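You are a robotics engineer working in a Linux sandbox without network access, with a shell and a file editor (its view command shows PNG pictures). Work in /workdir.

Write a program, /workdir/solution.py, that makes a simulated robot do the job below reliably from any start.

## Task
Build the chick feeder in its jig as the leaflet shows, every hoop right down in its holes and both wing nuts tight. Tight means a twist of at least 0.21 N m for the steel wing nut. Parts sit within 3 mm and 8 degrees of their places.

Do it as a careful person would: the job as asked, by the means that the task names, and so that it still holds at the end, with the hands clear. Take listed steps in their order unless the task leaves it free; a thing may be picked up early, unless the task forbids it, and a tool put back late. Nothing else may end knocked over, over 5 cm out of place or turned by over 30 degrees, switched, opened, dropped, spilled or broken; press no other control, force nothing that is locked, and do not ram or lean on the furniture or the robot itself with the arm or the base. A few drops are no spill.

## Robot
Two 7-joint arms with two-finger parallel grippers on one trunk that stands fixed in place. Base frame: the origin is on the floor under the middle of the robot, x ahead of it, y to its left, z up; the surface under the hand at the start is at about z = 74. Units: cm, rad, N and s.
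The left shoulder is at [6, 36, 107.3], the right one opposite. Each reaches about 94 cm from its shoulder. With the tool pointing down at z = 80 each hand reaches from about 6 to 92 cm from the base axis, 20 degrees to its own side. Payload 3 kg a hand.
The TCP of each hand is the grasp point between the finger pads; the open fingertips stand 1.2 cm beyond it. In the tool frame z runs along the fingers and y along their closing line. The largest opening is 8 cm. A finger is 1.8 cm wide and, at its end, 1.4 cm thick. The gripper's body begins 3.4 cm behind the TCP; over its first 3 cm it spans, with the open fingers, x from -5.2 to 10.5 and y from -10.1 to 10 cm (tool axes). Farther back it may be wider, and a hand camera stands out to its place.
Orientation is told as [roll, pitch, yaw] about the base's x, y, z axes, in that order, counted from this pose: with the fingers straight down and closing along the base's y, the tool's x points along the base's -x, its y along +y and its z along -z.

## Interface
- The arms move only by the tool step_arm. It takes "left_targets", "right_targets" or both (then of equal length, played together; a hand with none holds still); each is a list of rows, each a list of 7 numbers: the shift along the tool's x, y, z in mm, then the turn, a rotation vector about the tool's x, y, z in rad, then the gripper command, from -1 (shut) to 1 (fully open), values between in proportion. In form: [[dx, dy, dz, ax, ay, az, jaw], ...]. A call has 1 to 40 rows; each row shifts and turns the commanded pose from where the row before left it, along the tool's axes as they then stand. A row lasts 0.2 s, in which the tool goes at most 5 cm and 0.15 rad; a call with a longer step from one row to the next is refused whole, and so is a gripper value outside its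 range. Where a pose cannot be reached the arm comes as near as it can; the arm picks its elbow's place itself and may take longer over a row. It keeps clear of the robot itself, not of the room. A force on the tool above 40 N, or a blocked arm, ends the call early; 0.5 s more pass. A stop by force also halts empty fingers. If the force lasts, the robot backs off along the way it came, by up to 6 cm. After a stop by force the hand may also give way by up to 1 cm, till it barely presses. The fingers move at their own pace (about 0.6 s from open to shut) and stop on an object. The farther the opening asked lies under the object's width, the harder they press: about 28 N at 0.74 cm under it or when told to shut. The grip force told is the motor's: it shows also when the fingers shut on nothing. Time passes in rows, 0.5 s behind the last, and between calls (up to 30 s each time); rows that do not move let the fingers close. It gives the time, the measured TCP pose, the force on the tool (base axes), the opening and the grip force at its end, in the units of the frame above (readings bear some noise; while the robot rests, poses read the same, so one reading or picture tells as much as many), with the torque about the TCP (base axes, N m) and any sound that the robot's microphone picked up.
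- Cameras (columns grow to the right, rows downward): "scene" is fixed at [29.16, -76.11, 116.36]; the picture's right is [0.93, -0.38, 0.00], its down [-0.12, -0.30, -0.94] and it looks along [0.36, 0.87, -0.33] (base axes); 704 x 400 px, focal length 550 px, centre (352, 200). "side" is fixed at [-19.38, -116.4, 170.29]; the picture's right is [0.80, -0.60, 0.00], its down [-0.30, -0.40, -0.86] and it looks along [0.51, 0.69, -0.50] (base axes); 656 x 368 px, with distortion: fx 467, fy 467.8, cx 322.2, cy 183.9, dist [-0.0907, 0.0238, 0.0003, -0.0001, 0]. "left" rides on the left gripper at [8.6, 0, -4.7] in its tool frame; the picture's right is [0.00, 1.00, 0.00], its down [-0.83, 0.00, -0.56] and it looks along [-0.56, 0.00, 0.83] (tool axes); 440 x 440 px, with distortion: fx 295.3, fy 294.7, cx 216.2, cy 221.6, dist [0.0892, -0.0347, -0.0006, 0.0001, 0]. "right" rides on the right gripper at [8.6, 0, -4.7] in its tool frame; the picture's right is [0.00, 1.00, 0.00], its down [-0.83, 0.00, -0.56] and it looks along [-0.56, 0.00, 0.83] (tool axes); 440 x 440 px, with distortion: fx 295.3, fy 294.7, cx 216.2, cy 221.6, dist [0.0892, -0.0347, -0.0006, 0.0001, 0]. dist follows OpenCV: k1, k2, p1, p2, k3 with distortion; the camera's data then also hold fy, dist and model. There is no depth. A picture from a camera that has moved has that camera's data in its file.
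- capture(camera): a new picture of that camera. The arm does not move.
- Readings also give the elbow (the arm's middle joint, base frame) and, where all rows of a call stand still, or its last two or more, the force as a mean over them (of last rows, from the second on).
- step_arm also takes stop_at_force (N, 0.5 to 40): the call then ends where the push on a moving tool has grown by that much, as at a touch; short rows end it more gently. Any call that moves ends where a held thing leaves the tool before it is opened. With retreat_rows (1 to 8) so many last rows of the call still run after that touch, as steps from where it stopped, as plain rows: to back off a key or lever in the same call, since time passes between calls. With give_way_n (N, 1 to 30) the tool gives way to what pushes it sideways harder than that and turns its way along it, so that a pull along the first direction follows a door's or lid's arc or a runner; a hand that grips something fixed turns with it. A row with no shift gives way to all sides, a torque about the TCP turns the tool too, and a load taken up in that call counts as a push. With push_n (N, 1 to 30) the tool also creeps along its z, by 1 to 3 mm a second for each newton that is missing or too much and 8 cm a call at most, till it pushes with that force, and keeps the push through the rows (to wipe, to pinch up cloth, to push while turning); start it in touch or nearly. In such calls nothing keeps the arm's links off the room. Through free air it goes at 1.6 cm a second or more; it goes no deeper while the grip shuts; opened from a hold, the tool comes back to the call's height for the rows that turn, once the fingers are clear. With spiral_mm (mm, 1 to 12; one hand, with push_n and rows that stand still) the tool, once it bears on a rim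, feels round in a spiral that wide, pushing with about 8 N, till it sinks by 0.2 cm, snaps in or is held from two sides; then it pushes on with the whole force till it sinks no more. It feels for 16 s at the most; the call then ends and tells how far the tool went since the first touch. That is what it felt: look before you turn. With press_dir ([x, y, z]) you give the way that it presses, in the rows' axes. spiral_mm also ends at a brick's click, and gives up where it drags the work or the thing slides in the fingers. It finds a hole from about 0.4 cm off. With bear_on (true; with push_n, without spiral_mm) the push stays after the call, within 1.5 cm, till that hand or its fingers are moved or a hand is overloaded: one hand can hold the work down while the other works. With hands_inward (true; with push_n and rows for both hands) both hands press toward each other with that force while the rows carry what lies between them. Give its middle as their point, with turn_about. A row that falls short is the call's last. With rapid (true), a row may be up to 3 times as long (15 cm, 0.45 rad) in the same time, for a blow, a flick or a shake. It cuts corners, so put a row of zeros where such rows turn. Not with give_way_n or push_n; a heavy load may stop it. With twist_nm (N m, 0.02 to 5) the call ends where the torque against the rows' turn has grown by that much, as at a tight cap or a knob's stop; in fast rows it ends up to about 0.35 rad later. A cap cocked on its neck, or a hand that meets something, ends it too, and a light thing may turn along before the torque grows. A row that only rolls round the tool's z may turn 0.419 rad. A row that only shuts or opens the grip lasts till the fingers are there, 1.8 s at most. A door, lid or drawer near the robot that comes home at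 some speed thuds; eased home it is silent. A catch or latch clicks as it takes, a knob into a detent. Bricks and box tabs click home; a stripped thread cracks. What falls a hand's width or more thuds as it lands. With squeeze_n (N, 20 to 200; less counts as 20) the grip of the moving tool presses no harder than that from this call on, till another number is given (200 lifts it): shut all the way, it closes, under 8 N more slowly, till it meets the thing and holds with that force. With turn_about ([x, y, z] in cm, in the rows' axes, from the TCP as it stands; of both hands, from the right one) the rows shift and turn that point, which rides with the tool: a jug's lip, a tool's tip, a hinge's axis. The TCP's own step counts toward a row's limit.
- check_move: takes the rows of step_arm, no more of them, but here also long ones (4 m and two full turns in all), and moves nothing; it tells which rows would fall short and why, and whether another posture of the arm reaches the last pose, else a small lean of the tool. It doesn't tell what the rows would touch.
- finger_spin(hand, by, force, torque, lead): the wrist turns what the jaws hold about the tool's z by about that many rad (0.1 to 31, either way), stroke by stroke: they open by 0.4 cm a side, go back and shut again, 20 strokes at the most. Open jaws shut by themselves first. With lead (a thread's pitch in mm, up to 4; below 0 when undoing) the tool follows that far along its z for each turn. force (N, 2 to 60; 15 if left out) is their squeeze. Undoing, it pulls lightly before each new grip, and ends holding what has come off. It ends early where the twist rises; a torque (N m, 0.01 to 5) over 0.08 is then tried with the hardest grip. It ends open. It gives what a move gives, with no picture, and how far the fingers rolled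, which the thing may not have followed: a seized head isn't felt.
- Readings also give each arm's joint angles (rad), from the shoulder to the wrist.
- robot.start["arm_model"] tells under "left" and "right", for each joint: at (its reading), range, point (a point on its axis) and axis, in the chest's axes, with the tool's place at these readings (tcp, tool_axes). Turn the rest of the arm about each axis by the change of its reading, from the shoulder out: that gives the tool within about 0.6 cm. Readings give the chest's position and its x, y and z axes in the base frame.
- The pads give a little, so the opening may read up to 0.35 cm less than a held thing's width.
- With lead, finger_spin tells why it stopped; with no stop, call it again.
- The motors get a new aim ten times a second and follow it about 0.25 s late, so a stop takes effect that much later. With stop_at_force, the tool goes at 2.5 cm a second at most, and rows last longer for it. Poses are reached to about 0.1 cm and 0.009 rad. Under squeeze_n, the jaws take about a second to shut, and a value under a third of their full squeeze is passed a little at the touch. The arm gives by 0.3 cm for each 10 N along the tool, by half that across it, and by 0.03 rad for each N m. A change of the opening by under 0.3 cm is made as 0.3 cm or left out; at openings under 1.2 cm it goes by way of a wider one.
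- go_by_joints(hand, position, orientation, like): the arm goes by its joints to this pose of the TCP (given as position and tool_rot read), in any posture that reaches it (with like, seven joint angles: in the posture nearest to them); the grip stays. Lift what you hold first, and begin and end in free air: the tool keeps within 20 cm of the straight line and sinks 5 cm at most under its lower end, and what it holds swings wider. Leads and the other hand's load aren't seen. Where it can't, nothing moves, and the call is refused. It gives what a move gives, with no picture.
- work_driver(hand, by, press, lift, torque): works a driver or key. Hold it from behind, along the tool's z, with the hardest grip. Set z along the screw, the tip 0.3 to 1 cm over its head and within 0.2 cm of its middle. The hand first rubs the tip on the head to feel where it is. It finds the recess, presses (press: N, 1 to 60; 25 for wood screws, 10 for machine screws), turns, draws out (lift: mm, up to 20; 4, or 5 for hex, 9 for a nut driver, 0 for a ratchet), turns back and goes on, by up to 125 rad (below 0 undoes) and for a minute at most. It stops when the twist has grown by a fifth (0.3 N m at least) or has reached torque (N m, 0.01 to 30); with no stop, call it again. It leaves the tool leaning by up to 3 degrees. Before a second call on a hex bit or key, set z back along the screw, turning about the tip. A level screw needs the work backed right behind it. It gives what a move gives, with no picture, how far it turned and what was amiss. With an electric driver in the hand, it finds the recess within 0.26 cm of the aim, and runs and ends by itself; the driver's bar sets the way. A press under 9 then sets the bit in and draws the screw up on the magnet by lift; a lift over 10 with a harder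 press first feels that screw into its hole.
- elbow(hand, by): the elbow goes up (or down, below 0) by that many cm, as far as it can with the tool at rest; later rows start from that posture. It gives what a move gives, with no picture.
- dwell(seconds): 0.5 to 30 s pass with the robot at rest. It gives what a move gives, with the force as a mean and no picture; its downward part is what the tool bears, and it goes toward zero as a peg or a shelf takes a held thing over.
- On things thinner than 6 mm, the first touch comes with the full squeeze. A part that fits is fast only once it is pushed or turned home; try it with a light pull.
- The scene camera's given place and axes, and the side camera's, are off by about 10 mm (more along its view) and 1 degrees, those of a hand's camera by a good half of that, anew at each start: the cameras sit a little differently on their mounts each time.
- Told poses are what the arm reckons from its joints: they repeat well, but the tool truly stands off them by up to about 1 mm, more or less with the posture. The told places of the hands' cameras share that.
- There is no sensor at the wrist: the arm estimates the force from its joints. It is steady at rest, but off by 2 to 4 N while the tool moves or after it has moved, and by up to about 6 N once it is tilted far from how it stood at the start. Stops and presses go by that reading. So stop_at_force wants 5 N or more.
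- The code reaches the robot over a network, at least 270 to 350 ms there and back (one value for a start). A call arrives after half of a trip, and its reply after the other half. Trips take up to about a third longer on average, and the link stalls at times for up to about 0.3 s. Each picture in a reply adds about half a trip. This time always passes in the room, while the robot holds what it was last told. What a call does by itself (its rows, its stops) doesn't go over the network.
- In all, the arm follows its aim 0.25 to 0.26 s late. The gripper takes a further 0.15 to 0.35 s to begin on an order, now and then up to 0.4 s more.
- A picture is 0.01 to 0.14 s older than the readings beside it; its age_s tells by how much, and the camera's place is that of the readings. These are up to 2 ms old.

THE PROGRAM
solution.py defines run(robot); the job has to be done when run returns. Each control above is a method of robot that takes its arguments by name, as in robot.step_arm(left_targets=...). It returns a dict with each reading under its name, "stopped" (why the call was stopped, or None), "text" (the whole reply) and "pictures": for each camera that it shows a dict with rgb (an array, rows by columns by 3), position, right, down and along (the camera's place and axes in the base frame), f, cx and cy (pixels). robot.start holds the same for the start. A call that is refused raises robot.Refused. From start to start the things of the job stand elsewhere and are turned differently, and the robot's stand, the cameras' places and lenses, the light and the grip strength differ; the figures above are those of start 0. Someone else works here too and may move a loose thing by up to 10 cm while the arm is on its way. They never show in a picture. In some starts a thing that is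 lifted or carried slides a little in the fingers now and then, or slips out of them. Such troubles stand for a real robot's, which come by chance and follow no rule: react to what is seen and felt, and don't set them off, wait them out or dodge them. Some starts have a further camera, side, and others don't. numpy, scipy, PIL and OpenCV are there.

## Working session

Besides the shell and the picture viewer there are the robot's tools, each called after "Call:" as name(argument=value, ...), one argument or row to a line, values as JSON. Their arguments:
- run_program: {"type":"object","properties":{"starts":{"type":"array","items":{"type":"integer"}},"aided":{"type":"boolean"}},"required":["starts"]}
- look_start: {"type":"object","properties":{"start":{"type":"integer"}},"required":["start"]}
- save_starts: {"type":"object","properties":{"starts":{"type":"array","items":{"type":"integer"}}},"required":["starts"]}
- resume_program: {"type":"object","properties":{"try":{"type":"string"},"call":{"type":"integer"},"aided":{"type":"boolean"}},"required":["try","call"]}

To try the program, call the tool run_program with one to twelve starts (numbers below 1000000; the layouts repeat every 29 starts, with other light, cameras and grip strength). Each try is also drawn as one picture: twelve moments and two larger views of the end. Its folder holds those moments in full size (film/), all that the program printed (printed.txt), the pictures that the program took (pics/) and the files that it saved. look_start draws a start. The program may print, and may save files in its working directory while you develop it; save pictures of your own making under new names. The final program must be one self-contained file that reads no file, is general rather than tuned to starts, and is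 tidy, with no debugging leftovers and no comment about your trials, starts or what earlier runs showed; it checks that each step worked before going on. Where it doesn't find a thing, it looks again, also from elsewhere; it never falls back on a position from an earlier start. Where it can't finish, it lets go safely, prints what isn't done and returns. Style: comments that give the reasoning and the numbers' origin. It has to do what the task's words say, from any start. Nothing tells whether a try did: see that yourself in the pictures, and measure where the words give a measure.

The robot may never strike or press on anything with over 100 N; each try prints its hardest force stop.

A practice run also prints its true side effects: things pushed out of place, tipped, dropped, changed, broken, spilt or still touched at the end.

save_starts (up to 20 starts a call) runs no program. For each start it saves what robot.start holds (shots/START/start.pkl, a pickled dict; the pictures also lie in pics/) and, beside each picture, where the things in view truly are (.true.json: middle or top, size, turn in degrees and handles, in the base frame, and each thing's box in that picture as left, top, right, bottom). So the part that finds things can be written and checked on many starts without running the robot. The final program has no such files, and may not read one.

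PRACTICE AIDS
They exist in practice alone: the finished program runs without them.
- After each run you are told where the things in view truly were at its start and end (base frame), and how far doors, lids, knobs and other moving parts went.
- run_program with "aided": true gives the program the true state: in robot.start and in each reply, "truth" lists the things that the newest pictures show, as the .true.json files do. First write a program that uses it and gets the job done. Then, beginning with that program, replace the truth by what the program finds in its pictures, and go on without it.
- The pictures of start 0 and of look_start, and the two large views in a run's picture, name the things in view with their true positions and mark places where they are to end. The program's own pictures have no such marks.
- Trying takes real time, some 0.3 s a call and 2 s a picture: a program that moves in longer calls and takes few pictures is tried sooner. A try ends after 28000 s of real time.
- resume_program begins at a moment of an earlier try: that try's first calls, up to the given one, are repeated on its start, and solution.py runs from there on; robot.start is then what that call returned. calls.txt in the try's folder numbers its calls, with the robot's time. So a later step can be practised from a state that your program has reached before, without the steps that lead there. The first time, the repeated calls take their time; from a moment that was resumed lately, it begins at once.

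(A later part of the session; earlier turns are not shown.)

```bash
cd /workdir && cat src/70_nuts.py src/75_recover.py
```

```text
# ------------------------------------------------------------- the wing nuts

BETWEEN_TIPS = WING_LEVEL * Z


def resting(R):
    """A nut with some axes that rests on the level z = 0, with the middle of its wing tips over the origin."""
    points = (NUT.outline.points - BETWEEN_TIPS) @ R.T
    return Pose(-R @ BETWEEN_TIPS - points[:, 2].min() * Z, R)


# It stands, lies with its wings level, lies rolled onto either wing, or lies on both wings with its base up.
STANDING, LYING, *ASKEW = [resting(turn(X, tilt) @ turn(Z, spin))
                           for tilt, spin in ((0, 0), (90, 0), (90, 19), (90, -19), (117, 0))]
# To stand it up, a hand takes it by its wing tips and pitches over by more than 55 degrees; from within
# 36 degrees of upright it falls onto its base.  Pairs of pitches for taking and for letting go:
# A rolled nut has one tip on the bench, which only the whole lower edge of a pad catches.
TURN_UP = {"level": [(-8, 56), (0, 60), (6, 64)], "rolled": [(0, 58), (0, 62)], "base up": [(-25, 60)]}
# A nut may lie so near the jig that the fingers only fit if they take it with part of their width.
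ANY_WAY = list(itertools.product(range(0, 360, 15), (-24, -17, -9, 0, 8, 16, 26, 38), (0, -0.4, 0.4, -0.65, 0.65)))
LAST_WAYS = ANY_WAY + list(itertools.product(range(0, 360, 15), (-30, 48), (0, -0.4, 0.4)))


def off_the_bench(rest, ways, opening=4.2):
    """How to take a resting nut in some ways (yaw, pitch, aside): midway between the points that the pads will meet."""
    points, upright, found = rest(NUT.outline.points), rest.R[2, 2] > 0.7, []
    for yaw, pitch, aside in ways:
        along = points @ heading(yaw + 90)
        ends = [np.average(points, axis=0, weights=np.exp(k * along / 0.08)) for k in (-1, 1)]
        askew = abs((ends[1] - ends[0]) @ heading(yaw))
        middle = (ends[0] + ends[1]) / 2 + aside * heading(yaw)
        height = pad_height(pitch) + 0.3 * upright
        if np.ptp(along) < opening - 0.6:
            found.append(grip_at(at_height(middle, height), yaw, pitch, 2 * askew + 10 * aside ** 2, rest))
    return Handling(found, opening, (1.0 if len(ways) > 1 else 2.5, 3.3), grounded=not upright)


def fit_nut(bench, nut, views, level):
    """The best (merit, pose) for a nut that stands or lies on a level, near where it is thought to be."""
    others, blockers, fits = bench.standing([nut]), bench.blockers([nut]), []
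    # The sides of an upright nut mirror the wood; only what faces up looks like steel.
    tops = [piece[piece[:, 2] > low] for piece, low in zip(NUT_PIECES, (0.9, 1.6, 1.6))]
    for rest in [STANDING, LYING] + ASKEW:
        pieces, yaws = (tops, range(0, 180, 15)) if rest is STANDING else (NUT_PIECES, range(0, 360, 15))
        rests = [flat(level * Z, yaw) @ rest for yaw in yaws]
        for share, guess in match_shape(views, pieces, "steel", rests, nut.middle, 3.0, others)[:2]:
            place = lambda v: sliding(guess)(v).nudged([0, 0, 0, 0, 0, np.radians(v[3])]).shifted(v[4] * Z)
            spin = 6 if abs(rest.R[2, 2]) < 0.1 else 0.01
            pose, edges = fit_outline(views, NUT.outline, place, np.array([0.1, 0.1, 6, spin, 0.05]), (5, 3, 2, 1.5),
                                      lambda pose: NUT.solids(pose) + blockers)
            fits.append((edges + 0.2 * share, pose))
    note(f"study {[round(float(f[0]), 2) for f in fits]}")
    return max(fits, key=lambda fit: fit[0])


def study_nut(bench, nut):
    """Finds out from close by where a nut is.  Returns how it rests, or None if it is not there."""
    hand, middle = nearest_hand(bench, nut.middle), nut.middle
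    level, merit = hand.trough.p[2] - RIM, 0
    if not on_feeder(bench, middle):
        middle = at_height(middle, bench.height + 0.7)
        merit, pose = fit_nut(bench, nut, close_looks(bench, hand, nut, middle), level)
    if merit < 0.78:                     # nuts reach 0.9 and more, other things 0.7 at the most
        # It may have fallen onto the feeder, against something or onto its wing tips.
        nut.part = NUT
        merit, pose = comb(bench, nut, close_looks(bench, hand, nut, middle, 3), middle, (2.5, 2.5, 0.8))
        if merit < (0.6 if on_feeder(bench, pose.p) else 0.7):   # on steel its edges are fainter
            return None
        level = max(level, pose(NUT.outline.points)[:, 2].min())
    note(f"  {hand.side} {np.round(pose(Z), 1)} {np.round(pose.R[2], 2)} level {level - bench.height:.2f} {[(t['centre'], t['tilt']) for t in truths(hand, 'nut') if norm(t['centre'] - pose.p) < 3]}")
    rest = resting(turn(Z, -pose.yaw) @ pose.R)
    nut.part, nut.pose = NUT, flat(at_height(pose(BETWEEN_TIPS), level), pose.yaw) @ rest
    return rest


def raised(release, handling):
    """A pose for letting go over the level z = 0, raised as far as the hand needs to clear that."""
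    low, high, needed = hand_boxes(handling.opening)
    corners = (release @ handling.grips[0][1].inv())(box_corners(low, high))
    return release.shifted(max((needed - corners[..., 2].min(1)).max(), 0) * Z)


def on_stud(bench, nut, hand):
    """Whether a nut that has slipped has dropped right onto the stud on a hand's side, over its bracket."""
    stud = bench.trough.pose(SEATS["nut"][hand is bench.right][0].p)
    return (norm(nut.pose.p - stud) < 0.5 and nut.pose.R[2, 2] > 0.9
            and any(t.name == "bracket" and norm(t.pose.p - stud) < 1.5 for t in bench.things))


def stand_up(bench, nut, hand):
    """Moves and turns a nut until it stands upright where a hand can take it.  Returns False if it is hemmed in."""
    to_stud = STANDING, HANDLING["nut"], [hand]
    to_turn = LYING, off_the_bench(LYING, [(90, -25, 0)]), bench.hands
    for _ in range(8):
        rest, choices = study_nut(bench, nut), []
        if rest is None:
            raise Mishap(nut, "is not where it seemed to be")
        upright = rest.R[2, 2] > 0.7
        handy = upright and ease(bench, nut.pose, HANDLING["nut"], [hand], beside_feeder(bench, nut)) < 2.5
        if handy or on_stud(bench, nut, hand):
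            return True
        if not upright:
            spots = free_spots(bench, nut, *to_stud, otherwise=6)
            for take, leave in TURN_UP["base up" if rest.R[2, 2] < -0.2 else "rolled" if abs(rest.R[2, 0]) > 0.12 else "level"]:
                handling = off_the_bench(rest, [(90, take, 0)])
                release = raised(resting(turn(X, take - leave) @ rest.R), handling)
                targets = [(cost + (leave - 56) / 3, spot @ release) for cost, spot in spots]
                choices.append((plan(bench, [nut], handling, targets), handling))
        choices = [choice for choice in choices if choice[0] and choice[0][0] < 15]
        if not choices:
            # It is only moved for now, to where there is room for the next step.
            targets = [(cost, spot @ rest) for cost, spot in free_spots(bench, nut, *(to_stud if upright else to_turn))]
            for ways, opening in ((ANY_WAY, 4.2), (LAST_WAYS, 3.7), (LAST_WAYS, 2.8)):
                handling = off_the_bench(rest, ways, opening)
                choices = [(plan(bench, [nut], handling, targets), handling)]
                if choices[0][0]:
                    break
            else:
                if make_room(bench, nut):
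                    continue
                return False
        (_, mover, _, hold, target), handling = min(choices, key=lambda choice: choice[0][0])
        note(f"plan nut move {mover.side} {len(handling.grips)} to {np.round(target.p)} {target.yaw:.0f} pitch {angle_between((nut.pose @ hold.inv()).R, down(mover.split(nut.pose @ hold.inv())[0])):.0f} yaw {mover.split(nut.pose @ hold.inv())[0]:.0f} -> {mover.split(target @ hold.inv())[0]:.0f}")
        pick(bench, mover, nut, hold, handling)
        set_down(bench, mover, target, handling.opening)
    return False


def stand_nuts_up(bench):
    """Done before all else, as the hoops would bar the way to a nut that lies beside the jig."""
    done = []

    def stand_next_up(hand):
        nut = loose(bench, "nut", done)[0]
        stand_up(bench, nut, hand)
        done.append(nut)

    for hand in bench.hands:
        persist(bench, lambda: stand_next_up(hand))


class Spanner:
    """A hand at a stud.  It leans away from the bracket, which lets it swing 45 degrees to either side."""

    SWING, OPENING = 45, 3.9
    TIGHT = 0.21                         # N m, as asked
    TRAVEL, TURNS = 0.58, 6              # from the thread's start down to the bracket; M6 has a pitch of 1 mm

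    def __init__(self, bench, hand, nut):
        self.bench, self.hand, self.nut = bench, hand, nut
        self.start = nut.seat.p          # where the nut met the thread
        self.swing, self.turned, self.sunk = 0.0, 0.0, 0.0

    @property
    def yaw(self):
        return self.hand.trough.yaw + (180 if self.start[0] > 0 else 0)

    def tool(self, swing, rise=0.0):
        # The pads span the wing tips and the top of the body; 2.5 mm inward, their lowest corner clears the jig.
        R = down(self.yaw + swing, NUT_PITCH)
        pad = self.hand.trough(self.start) + (1.5 - 0.75 * self.sunk + rise) * Z + 0.25 * heading(self.yaw + swing)
        return Pose(pad - R @ PAD, R)

    def turn_to(self, swing, step=8.0, **options):
        swings = np.linspace(self.swing, swing, int(np.ceil(abs(swing - self.swing) / step)) + 1)[1:]
        stopped = self.hand.follow([self.tool(s) for s in swings], **options)
        self.swing = wrap(self.hand.split(self.hand.pose)[0] - self.yaw) if stopped else swing
        return stopped

    def look(self):
        """A picture from above the nut."""
        bench, hand, lifted = self.bench, self.hand, self.tool(self.swing, 2.5)
        hand.jaw = self.OPENING
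        if norm(hand.aim.p - lifted.p) < 3:
            hand.follow(hand.line(lifted, 1.0) + hand.swing(self.tool(0, 5), lifted))
        else:
            bench.travel(hand, self.tool(0, 5))
        self.swing = 0.0
        return look_at_work(bench, hand, None)[0]

    def wings(self):
        """The swing at which the pads are parallel to the nut's wings."""
        bench, hand, nut, view = self.bench, self.hand, self.nut, self.look()
        blockers = bench.blockers([nut])
        boxes, fits = (lambda pose: NUT.solids(pose) + blockers), []
        guesses = [hand.trough @ flat(self.start - self.sunk * Z, yaw) for yaw in range(0, 180, 10)]
        for guess in sorted(guesses, key=lambda pose: -support([view], NUT.outline.placed(pose), boxes(pose), 3)[0])[:4]:
            fits.append(fit_outline([view], NUT.outline, lambda v: sliding(guess)(v).shifted(v[3] * Z),
                                    np.array([0.08, 0.08, 5, 0.08]), (5, 3, 2, 1.5), boxes))
        pose, _ = max(fits, key=lambda fit: fit[1])
        note(f"wings {[round(f[1], 2) for f in fits]} {np.round(hand.trough.inv()(pose.p) - self.start, 2)} {pose.yaw:.0f} {[(t['centre'], t['yaw'], t['tilt']) for t in truths(hand, 'nut') if norm(t['centre'] - nut.pose.p) < 3]}")
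        return wrap(pose.yaw - self.yaw - 40, 180) + 40

    def shut(self):
        """False if the jaws have missed the nut: its body is 1.4 cm across, the stud 0.6."""
        self.hand.grip(0)
        missed = self.hand.opening < 1.0
        if missed:
            note(f"missed {self.hand.opening}")
            self.hand.grip(self.OPENING)
        return not missed

    def come_down(self, swing):
        self.hand.follow(self.hand.swing(self.tool(swing, 2.5)))
        self.hand.settle(self.tool(swing))
        self.swing = swing

    def spin_down(self, turns):
        """Quarter turns, on the wing tips and on the body by turns, until the nut has made so many in all."""
        misses = 0
        for _ in range(4 * self.TURNS):
            # The nut runs a degree or two ahead in each stroke, and 15 degrees off its tips slip from the pads:
            # so the hand looks at it again after each turn.  It was put on with its wings at 90 degrees.
            wings = self.wings()
            self.turned += wrap(90 - self.turned - wings, 180)
            self.come_down(min(wrap(wings - 5, 90) + 5, self.SWING))
            for stroke in range(4):
                if stroke:
                    self.turn_to(self.SWING - 1)
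                start, left = self.swing, 360 * turns - self.turned
                misses = 0 if self.shut() else misses + 1
                if misses:
                    break
                self.sunk = self.TRAVEL * min((self.turned + 90) / (360 * self.TURNS), 1)
                stiff = left < 5 or self.turn_to(max(-self.SWING, start - left), twist_nm=0.45)
                note(f"stroke {self.turned:.0f} {start:.0f}->{self.swing:.0f} w {self.hand.opening} M {self.hand.moment[2]:.2f} F {self.hand.force}")
                self.hand.grip(self.OPENING)
                self.turned += start - self.swing
                if stiff or self.turned > 360 * turns - 5:
                    return
            if misses == 3:
                self.look()
                self.nut.seat = None
                raise Mishap(self.nut, "is not on its stud")

    def tighten(self):
        """Short strokes, in which the pads' edges drive the wings, until the nut has more than once withstood the twist asked."""
        hand, excess = self.hand, 0.0
        for _ in range(50):
            # The edges meet the wings 33 degrees past parallel; 15 degrees on, a fast nut has pried the jaws open.
            self.come_down(float(np.clip(self.wings() - 20, 28 - self.SWING, self.SWING)))
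            if not self.shut():
                continue
            note(f"tighten {self.swing:.0f} w {hand.opening}")
            self.turn_to(self.swing - 28, 3, twist_nm=0.9)
            loaded = hand.moment[2]
            note(f"    loaded {self.swing:.0f} w {hand.opening} F {hand.force}")
            hand.grip(self.OPENING)
            # The told moment is off by up to 0.2 N m after a move, but the same before and after letting go.
            # What noise is left, 0.1 N m, is outweighed by adding up how far the strokes went past the mark.
            excess += max(loaded - hand.moment[2] - self.TIGHT, 0)
            note(f"    twist {loaded - hand.moment[2]:.2f}")
            if excess > 0.8:
                self.sunk = self.TRAVEL
                self.nut.seat = flat(self.start - self.TRAVEL * Z, self.wings() + self.yaw - hand.trough.yaw)
                return
        raise Trouble("the nut does not get tight")


def screw_on(bench, hand, seats):
    """Puts a nut on the stud on a hand's side and tightens it."""
    handling = HANDLING["nut"]
    # One that has fallen near this stud comes first, as it may lie in the way there.
    nut = min(loose(bench, "nut"), key=lambda nut: (norm(nut.pose.p - hand.trough(seats[0].p)) > 7, nut.pose.R[2, 2] < 0.7,
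                                                    ease(bench, nut.pose, handling, [hand], bench.cloud())))
    upright = stand_up(bench, nut, hand)
    if on_stud(bench, nut, hand):
        nut.seat = seats[0]
    else:
        choice = upright and plan_seating(bench, [nut], seats, [hand])
        if not choice:
            raise Mishap(nut, "is out of the hand's reach")
        pick(bench, hand, nut, choice[2], handling)
        insert(bench, hand, choice[3], handling)
    mark(bench, "screw")
    spanner = Spanner(bench, hand, nut)
    spanner.spin_down(spanner.TURNS - 0.5)
    mark(bench, "tighten")
    # The strokes jog the trough, and the bracket creeps round its stud: it is set square while it still turns freely.
    bracket = min((t for t in bench.things if t.name == "bracket"), key=lambda t: norm(t.pose.p - nut.pose.p))
    make_sure(bench, hand, bracket, lambda: [spanner.look()])
    spanner.spin_down(spanner.TURNS)
    spanner.tighten()
    pose, _ = as_built(bench, hand, bracket, [spanner.look()])
    bracket.seat = flat(bracket.seat.p, pose.yaw - hand.trough.yaw)


# ------------------------------------------------------------ after a mishap

def nut_places(bench, near):
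    """Pairs (part, pose) for a lost nut, the likeliest first: on the bench near a place, on the feeder, anywhere."""
    def spots(views, area, count):
        return ((NUT_SPOT, pose) for pose in itertools.islice(iter(lambda: recognise(bench, views, "nut", area), None), count))

    yield from spots(*look_around(bench, near, 18), 2)
    nut = Thing("nut", NUT, None)
    for place in sorted(bench.trough.pose([[x, 0, FLOOR + 0.7] for x in (-STUD, -8, 0, 8, STUD)]), key=lambda p: norm(p - near)):
        if norm((place - near)[:2]) < 30:
            views = close_looks(bench, nearest_hand(bench, place), nut, place, 3, 19)
            merit, pose = comb(bench, nut, views, place, (7, 4.5, 1.2))
            if merit > 0.6:
                yield NUT, pose
    for views in surveys(bench):
        yield from spots(views, WORK_AREA, 3)


def find_nut(bench, near):
    """Adds a lost nut to the bench again.  False if it is not to be found."""
    found, wrong = False, []
    for part, pose in nut_places(bench, near):
        nut = bench.add("nut", part, pose)
        found = study_nut(bench, nut) is not None
        if found:
            break
        wrong.append(nut)                # it stays for now, so that the search passes over it
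    bench.things = [t for t in bench.things if t not in wrong]
    return found


def resting_on(part, R):
    """A part with some axes that rests on the level z = 0, with its middle over the origin."""
    return Pose(-R @ part.centre - ((part.cloud - part.centre) @ R[2]).min() * Z, R)


def all_round(points, closing):
    """Grips on some points of a part, from all sides, with the jaws closing along one of its axes."""
    axes = Rotation.align_vectors([closing], [Y])[0].as_matrix()
    turns = [axes @ turn(Y, angle) @ turn(Z, flip) for angle in range(0, 360, 10) for flip in (0, 180)]
    return [(0, Pose(point - R @ PAD, R).inv()) for point in points for R in turns]


# How a fallen thing may be taken, and the ways in which it can rest, in the order of the regrips that they still need.
FALLEN = {
    "bracket": ([Handling(all_round([[UPRIGHT, y, z] for y in (-1.3, 1.3) for z in (3, 5.5, 8, 9.8)], X)
                          + all_round([[x, y, 0.1] for x in (-1.5, 0.9) for y in (-1.2, 1.2)], Z), 2.6, (0.04, 0.45)),
                 Handling(all_round([[UPRIGHT, 0, z] for z in (3, 5.5, 8, 9.8)]
                                    + [[x, 0, 0.1] for x in (-1.5, 0.9)], Y), 6.0, (3.6, 4.3))],
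                [[np.eye(3)], [turn(X, 90), turn(X, -90)], [turn(Y, -90)]]),
    "bar": ([Handling([grip for closing, up in ((Y, Z), (Z, Y))
                       for grip in all_round([x * X + k * 0.3 * up for x in (-6, -2, 2, 6) for k in (-1, 1)], closing)],
                      3.4, (1.3, 2.5))],
            [[turn(X, roll) for roll in range(0, 360, 90)]])}


def regrips_needed(bench, thing):
    """Its rank among the ways to rest; one more than the last if it leans, or if a bar is not on the bench."""
    ranks = FALLEN[thing.name][1]
    raised = thing.name == "bar" and thing.middle[2] > bench.height + BAR_HALF + 0.4
    return next((rank for rank, rests in enumerate(ranks)
                 if not raised and any(R[2] @ thing.pose.R[2] > np.cos(np.radians(8)) for R in rests)), len(ranks))


def plan_regrip(bench, thing):
    """The easiest (choice, handling) that brings a fallen thing to a better rest, or else to a freer spot; or None."""
    handlings, ranks = FALLEN[thing.name]
    targets = []
    for rank, rests in enumerate(ranks[:regrips_needed(bench, thing) + 1]):
        for rest in (resting_on(thing.part, R) for R in rests):
            spots = free_spots(bench, thing, rest, HANDLING[thing.name], bench.hands, otherwise=4)
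            targets += [(cost + 10 * rank, spot @ rest) for cost, spot in spots[:40]]
    targets.sort(key=lambda target: target[0])
    choices = [(plan(bench, [thing], handling, targets), handling) for handling in handlings]
    return min((choice for choice in choices if choice[0]), key=lambda choice: choice[0][0], default=None)


def regrip(bench, thing):
    found = plan_regrip(bench, thing)
    if found is None:
        raise Trouble(f"no hand can get at the fallen {thing.name}")
    (_, hand, _, hold, target), handling = found
    note(f"regrip {hand.side} {found[0][0]:.1f} rank {regrips_needed(bench, thing)} open {handling.opening} at {np.round(hold.inv()(PAD), 1)} z {np.round((thing.pose @ hold.inv()).R[:, 2], 2)} -> {np.round((target @ hold.inv()).R[:, 2], 2)} {np.round(target.p)} {np.round(target.R[2], 1)}")
    pick(bench, hand, thing, hold, handling)
    set_down(bench, hand, target, handling.opening)


def find_fallen(bench, thing):
    """Finds a thing that may lie anyhow near where it was last, and notes its pose.  False if it does not."""
    near, likely = thing.middle, [thing.pose] + [bench.trough.pose @ seats[0] for seats in SEATS.get(thing.name, ())]
    thing.pose, best, tried = None, (0.48, None), []
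    views, area = look_around(bench, near, 25)
    guesses = [pose for _, pose in seek(bench, thing, views, near, 28, likely)]
    if thing.name in LOOKS:
        guesses.insert(0, recognise(bench, views, thing.name, area))
    for guess in filter(None, guesses):
        middle = guess(thing.part.centre)
        if best[0] < 0.7 and len(tried) < 4 and all(norm(middle - other) > 4 for other in tried):
            thing.pose = guess
            tried.append(middle)
            distance = 19 if thing.name in ("partition", "hoop") else 24
            close = close_looks(bench, nearest_hand(bench, middle), thing, middle, 3, distance)
            best = max([best] + seek(bench, thing, close, middle, 8, [guess] + likely)[:1], key=lambda fit: fit[0])
    # Of the poses that look the same, the one that is nearest to upright.
    same = {"partition": [Pose([0, 0, -PARTITION_HEIGHT], turn(X, 180))],
            "bar": [Pose([0, 0, 0], turn(X, roll)) for roll in (90, 180, 270)]}.get(thing.name, [])
    thing.pose = best[1] and max([best[1]] + [best[1] @ other for other in same], key=lambda pose: pose.R[2, 2])
    note(f"fallen {thing.name} {best[0]:.2f} {thing.pose and (np.round(thing.middle, 1), np.round(thing.pose.R[2], 2))} {[(t['centre'], t['yaw'], t['tilt']) for h in bench.hands for t in truths(h, thing.name) if thing.pose and norm(t['centre'] - thing.middle) < 4][:1]}")
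    return thing.pose is not None


def find_again(bench, thing):
    """Forgets where a thing was and looks for it, near there and else everywhere; if it has fallen over, sets it up."""
    if thing.holder or thing.name in STOCK:
        holder, count = thing.holder or thing, sum(t.name == thing.name for t in bench.things)
        bench.things = [t for t in bench.things if holder not in (t, t.holder)]
        views, area = look_around(bench, holder.pose.p, 14)
        if not identify(bench, views, holder.name, area) and survey(bench, [holder.name]):
            raise Trouble(f"the {holder.name} is not to be found")
        if sum(t.name == thing.name for t in bench.things) >= count:
            return
        thing = bench.add(thing.name, thing.part, thing.pose)
    if thing.name == "nut":
        bench.things.remove(thing)
        found = find_nut(bench, thing.middle)
    else:
        for _ in range(6):
            found = find_fallen(bench, thing)
            if not found or thing.name not in FALLEN or not regrips_needed(bench, thing):
                break
            try:
                regrip(bench, thing)
            except Mishap as mishap:
                print(f"{mishap}: looking again")
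        if not found:
            bench.things.remove(thing)
            found = thing.name in LOOKS and not survey(bench, [thing.name])
    if not found:
        raise Trouble(f"the {thing.name} is not to be found")


def loose(bench, kind, but=()):
    """The things of a kind that are not built in yet, from left to right.  If none is known, one is looked for."""
    for _ in range(2):
        things = [t for t in bench.things if t.name == kind and t.seat is None and t not in but]
        if things:
            return sorted(things, key=lambda t: -t.pose.p[1])
        holders = [t for t in bench.things if t.name in STOCK and STOCK[t.name][0] == kind]
        if holders:
            find_again(bench, holders[0])
        else:
            survey(bench, [next((holder for holder in STOCK if STOCK[holder][0] == kind), kind)])
    raise Trouble(f"there is no {kind} left to be seen")


def persist(bench, step, tries=8):
    """Does a step; after a mishap it finds the thing anew and starts the step over."""
    for _ in range(tries):
        mark(bench, "step")
        try:
            return step()
        except Mishap as mishap:
            print(f"{mishap}: looking again")
            note(f"MISHAP {mishap}")
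            find_again(bench, mishap.thing)
    raise Trouble(f"a step went wrong {tries} times")
```

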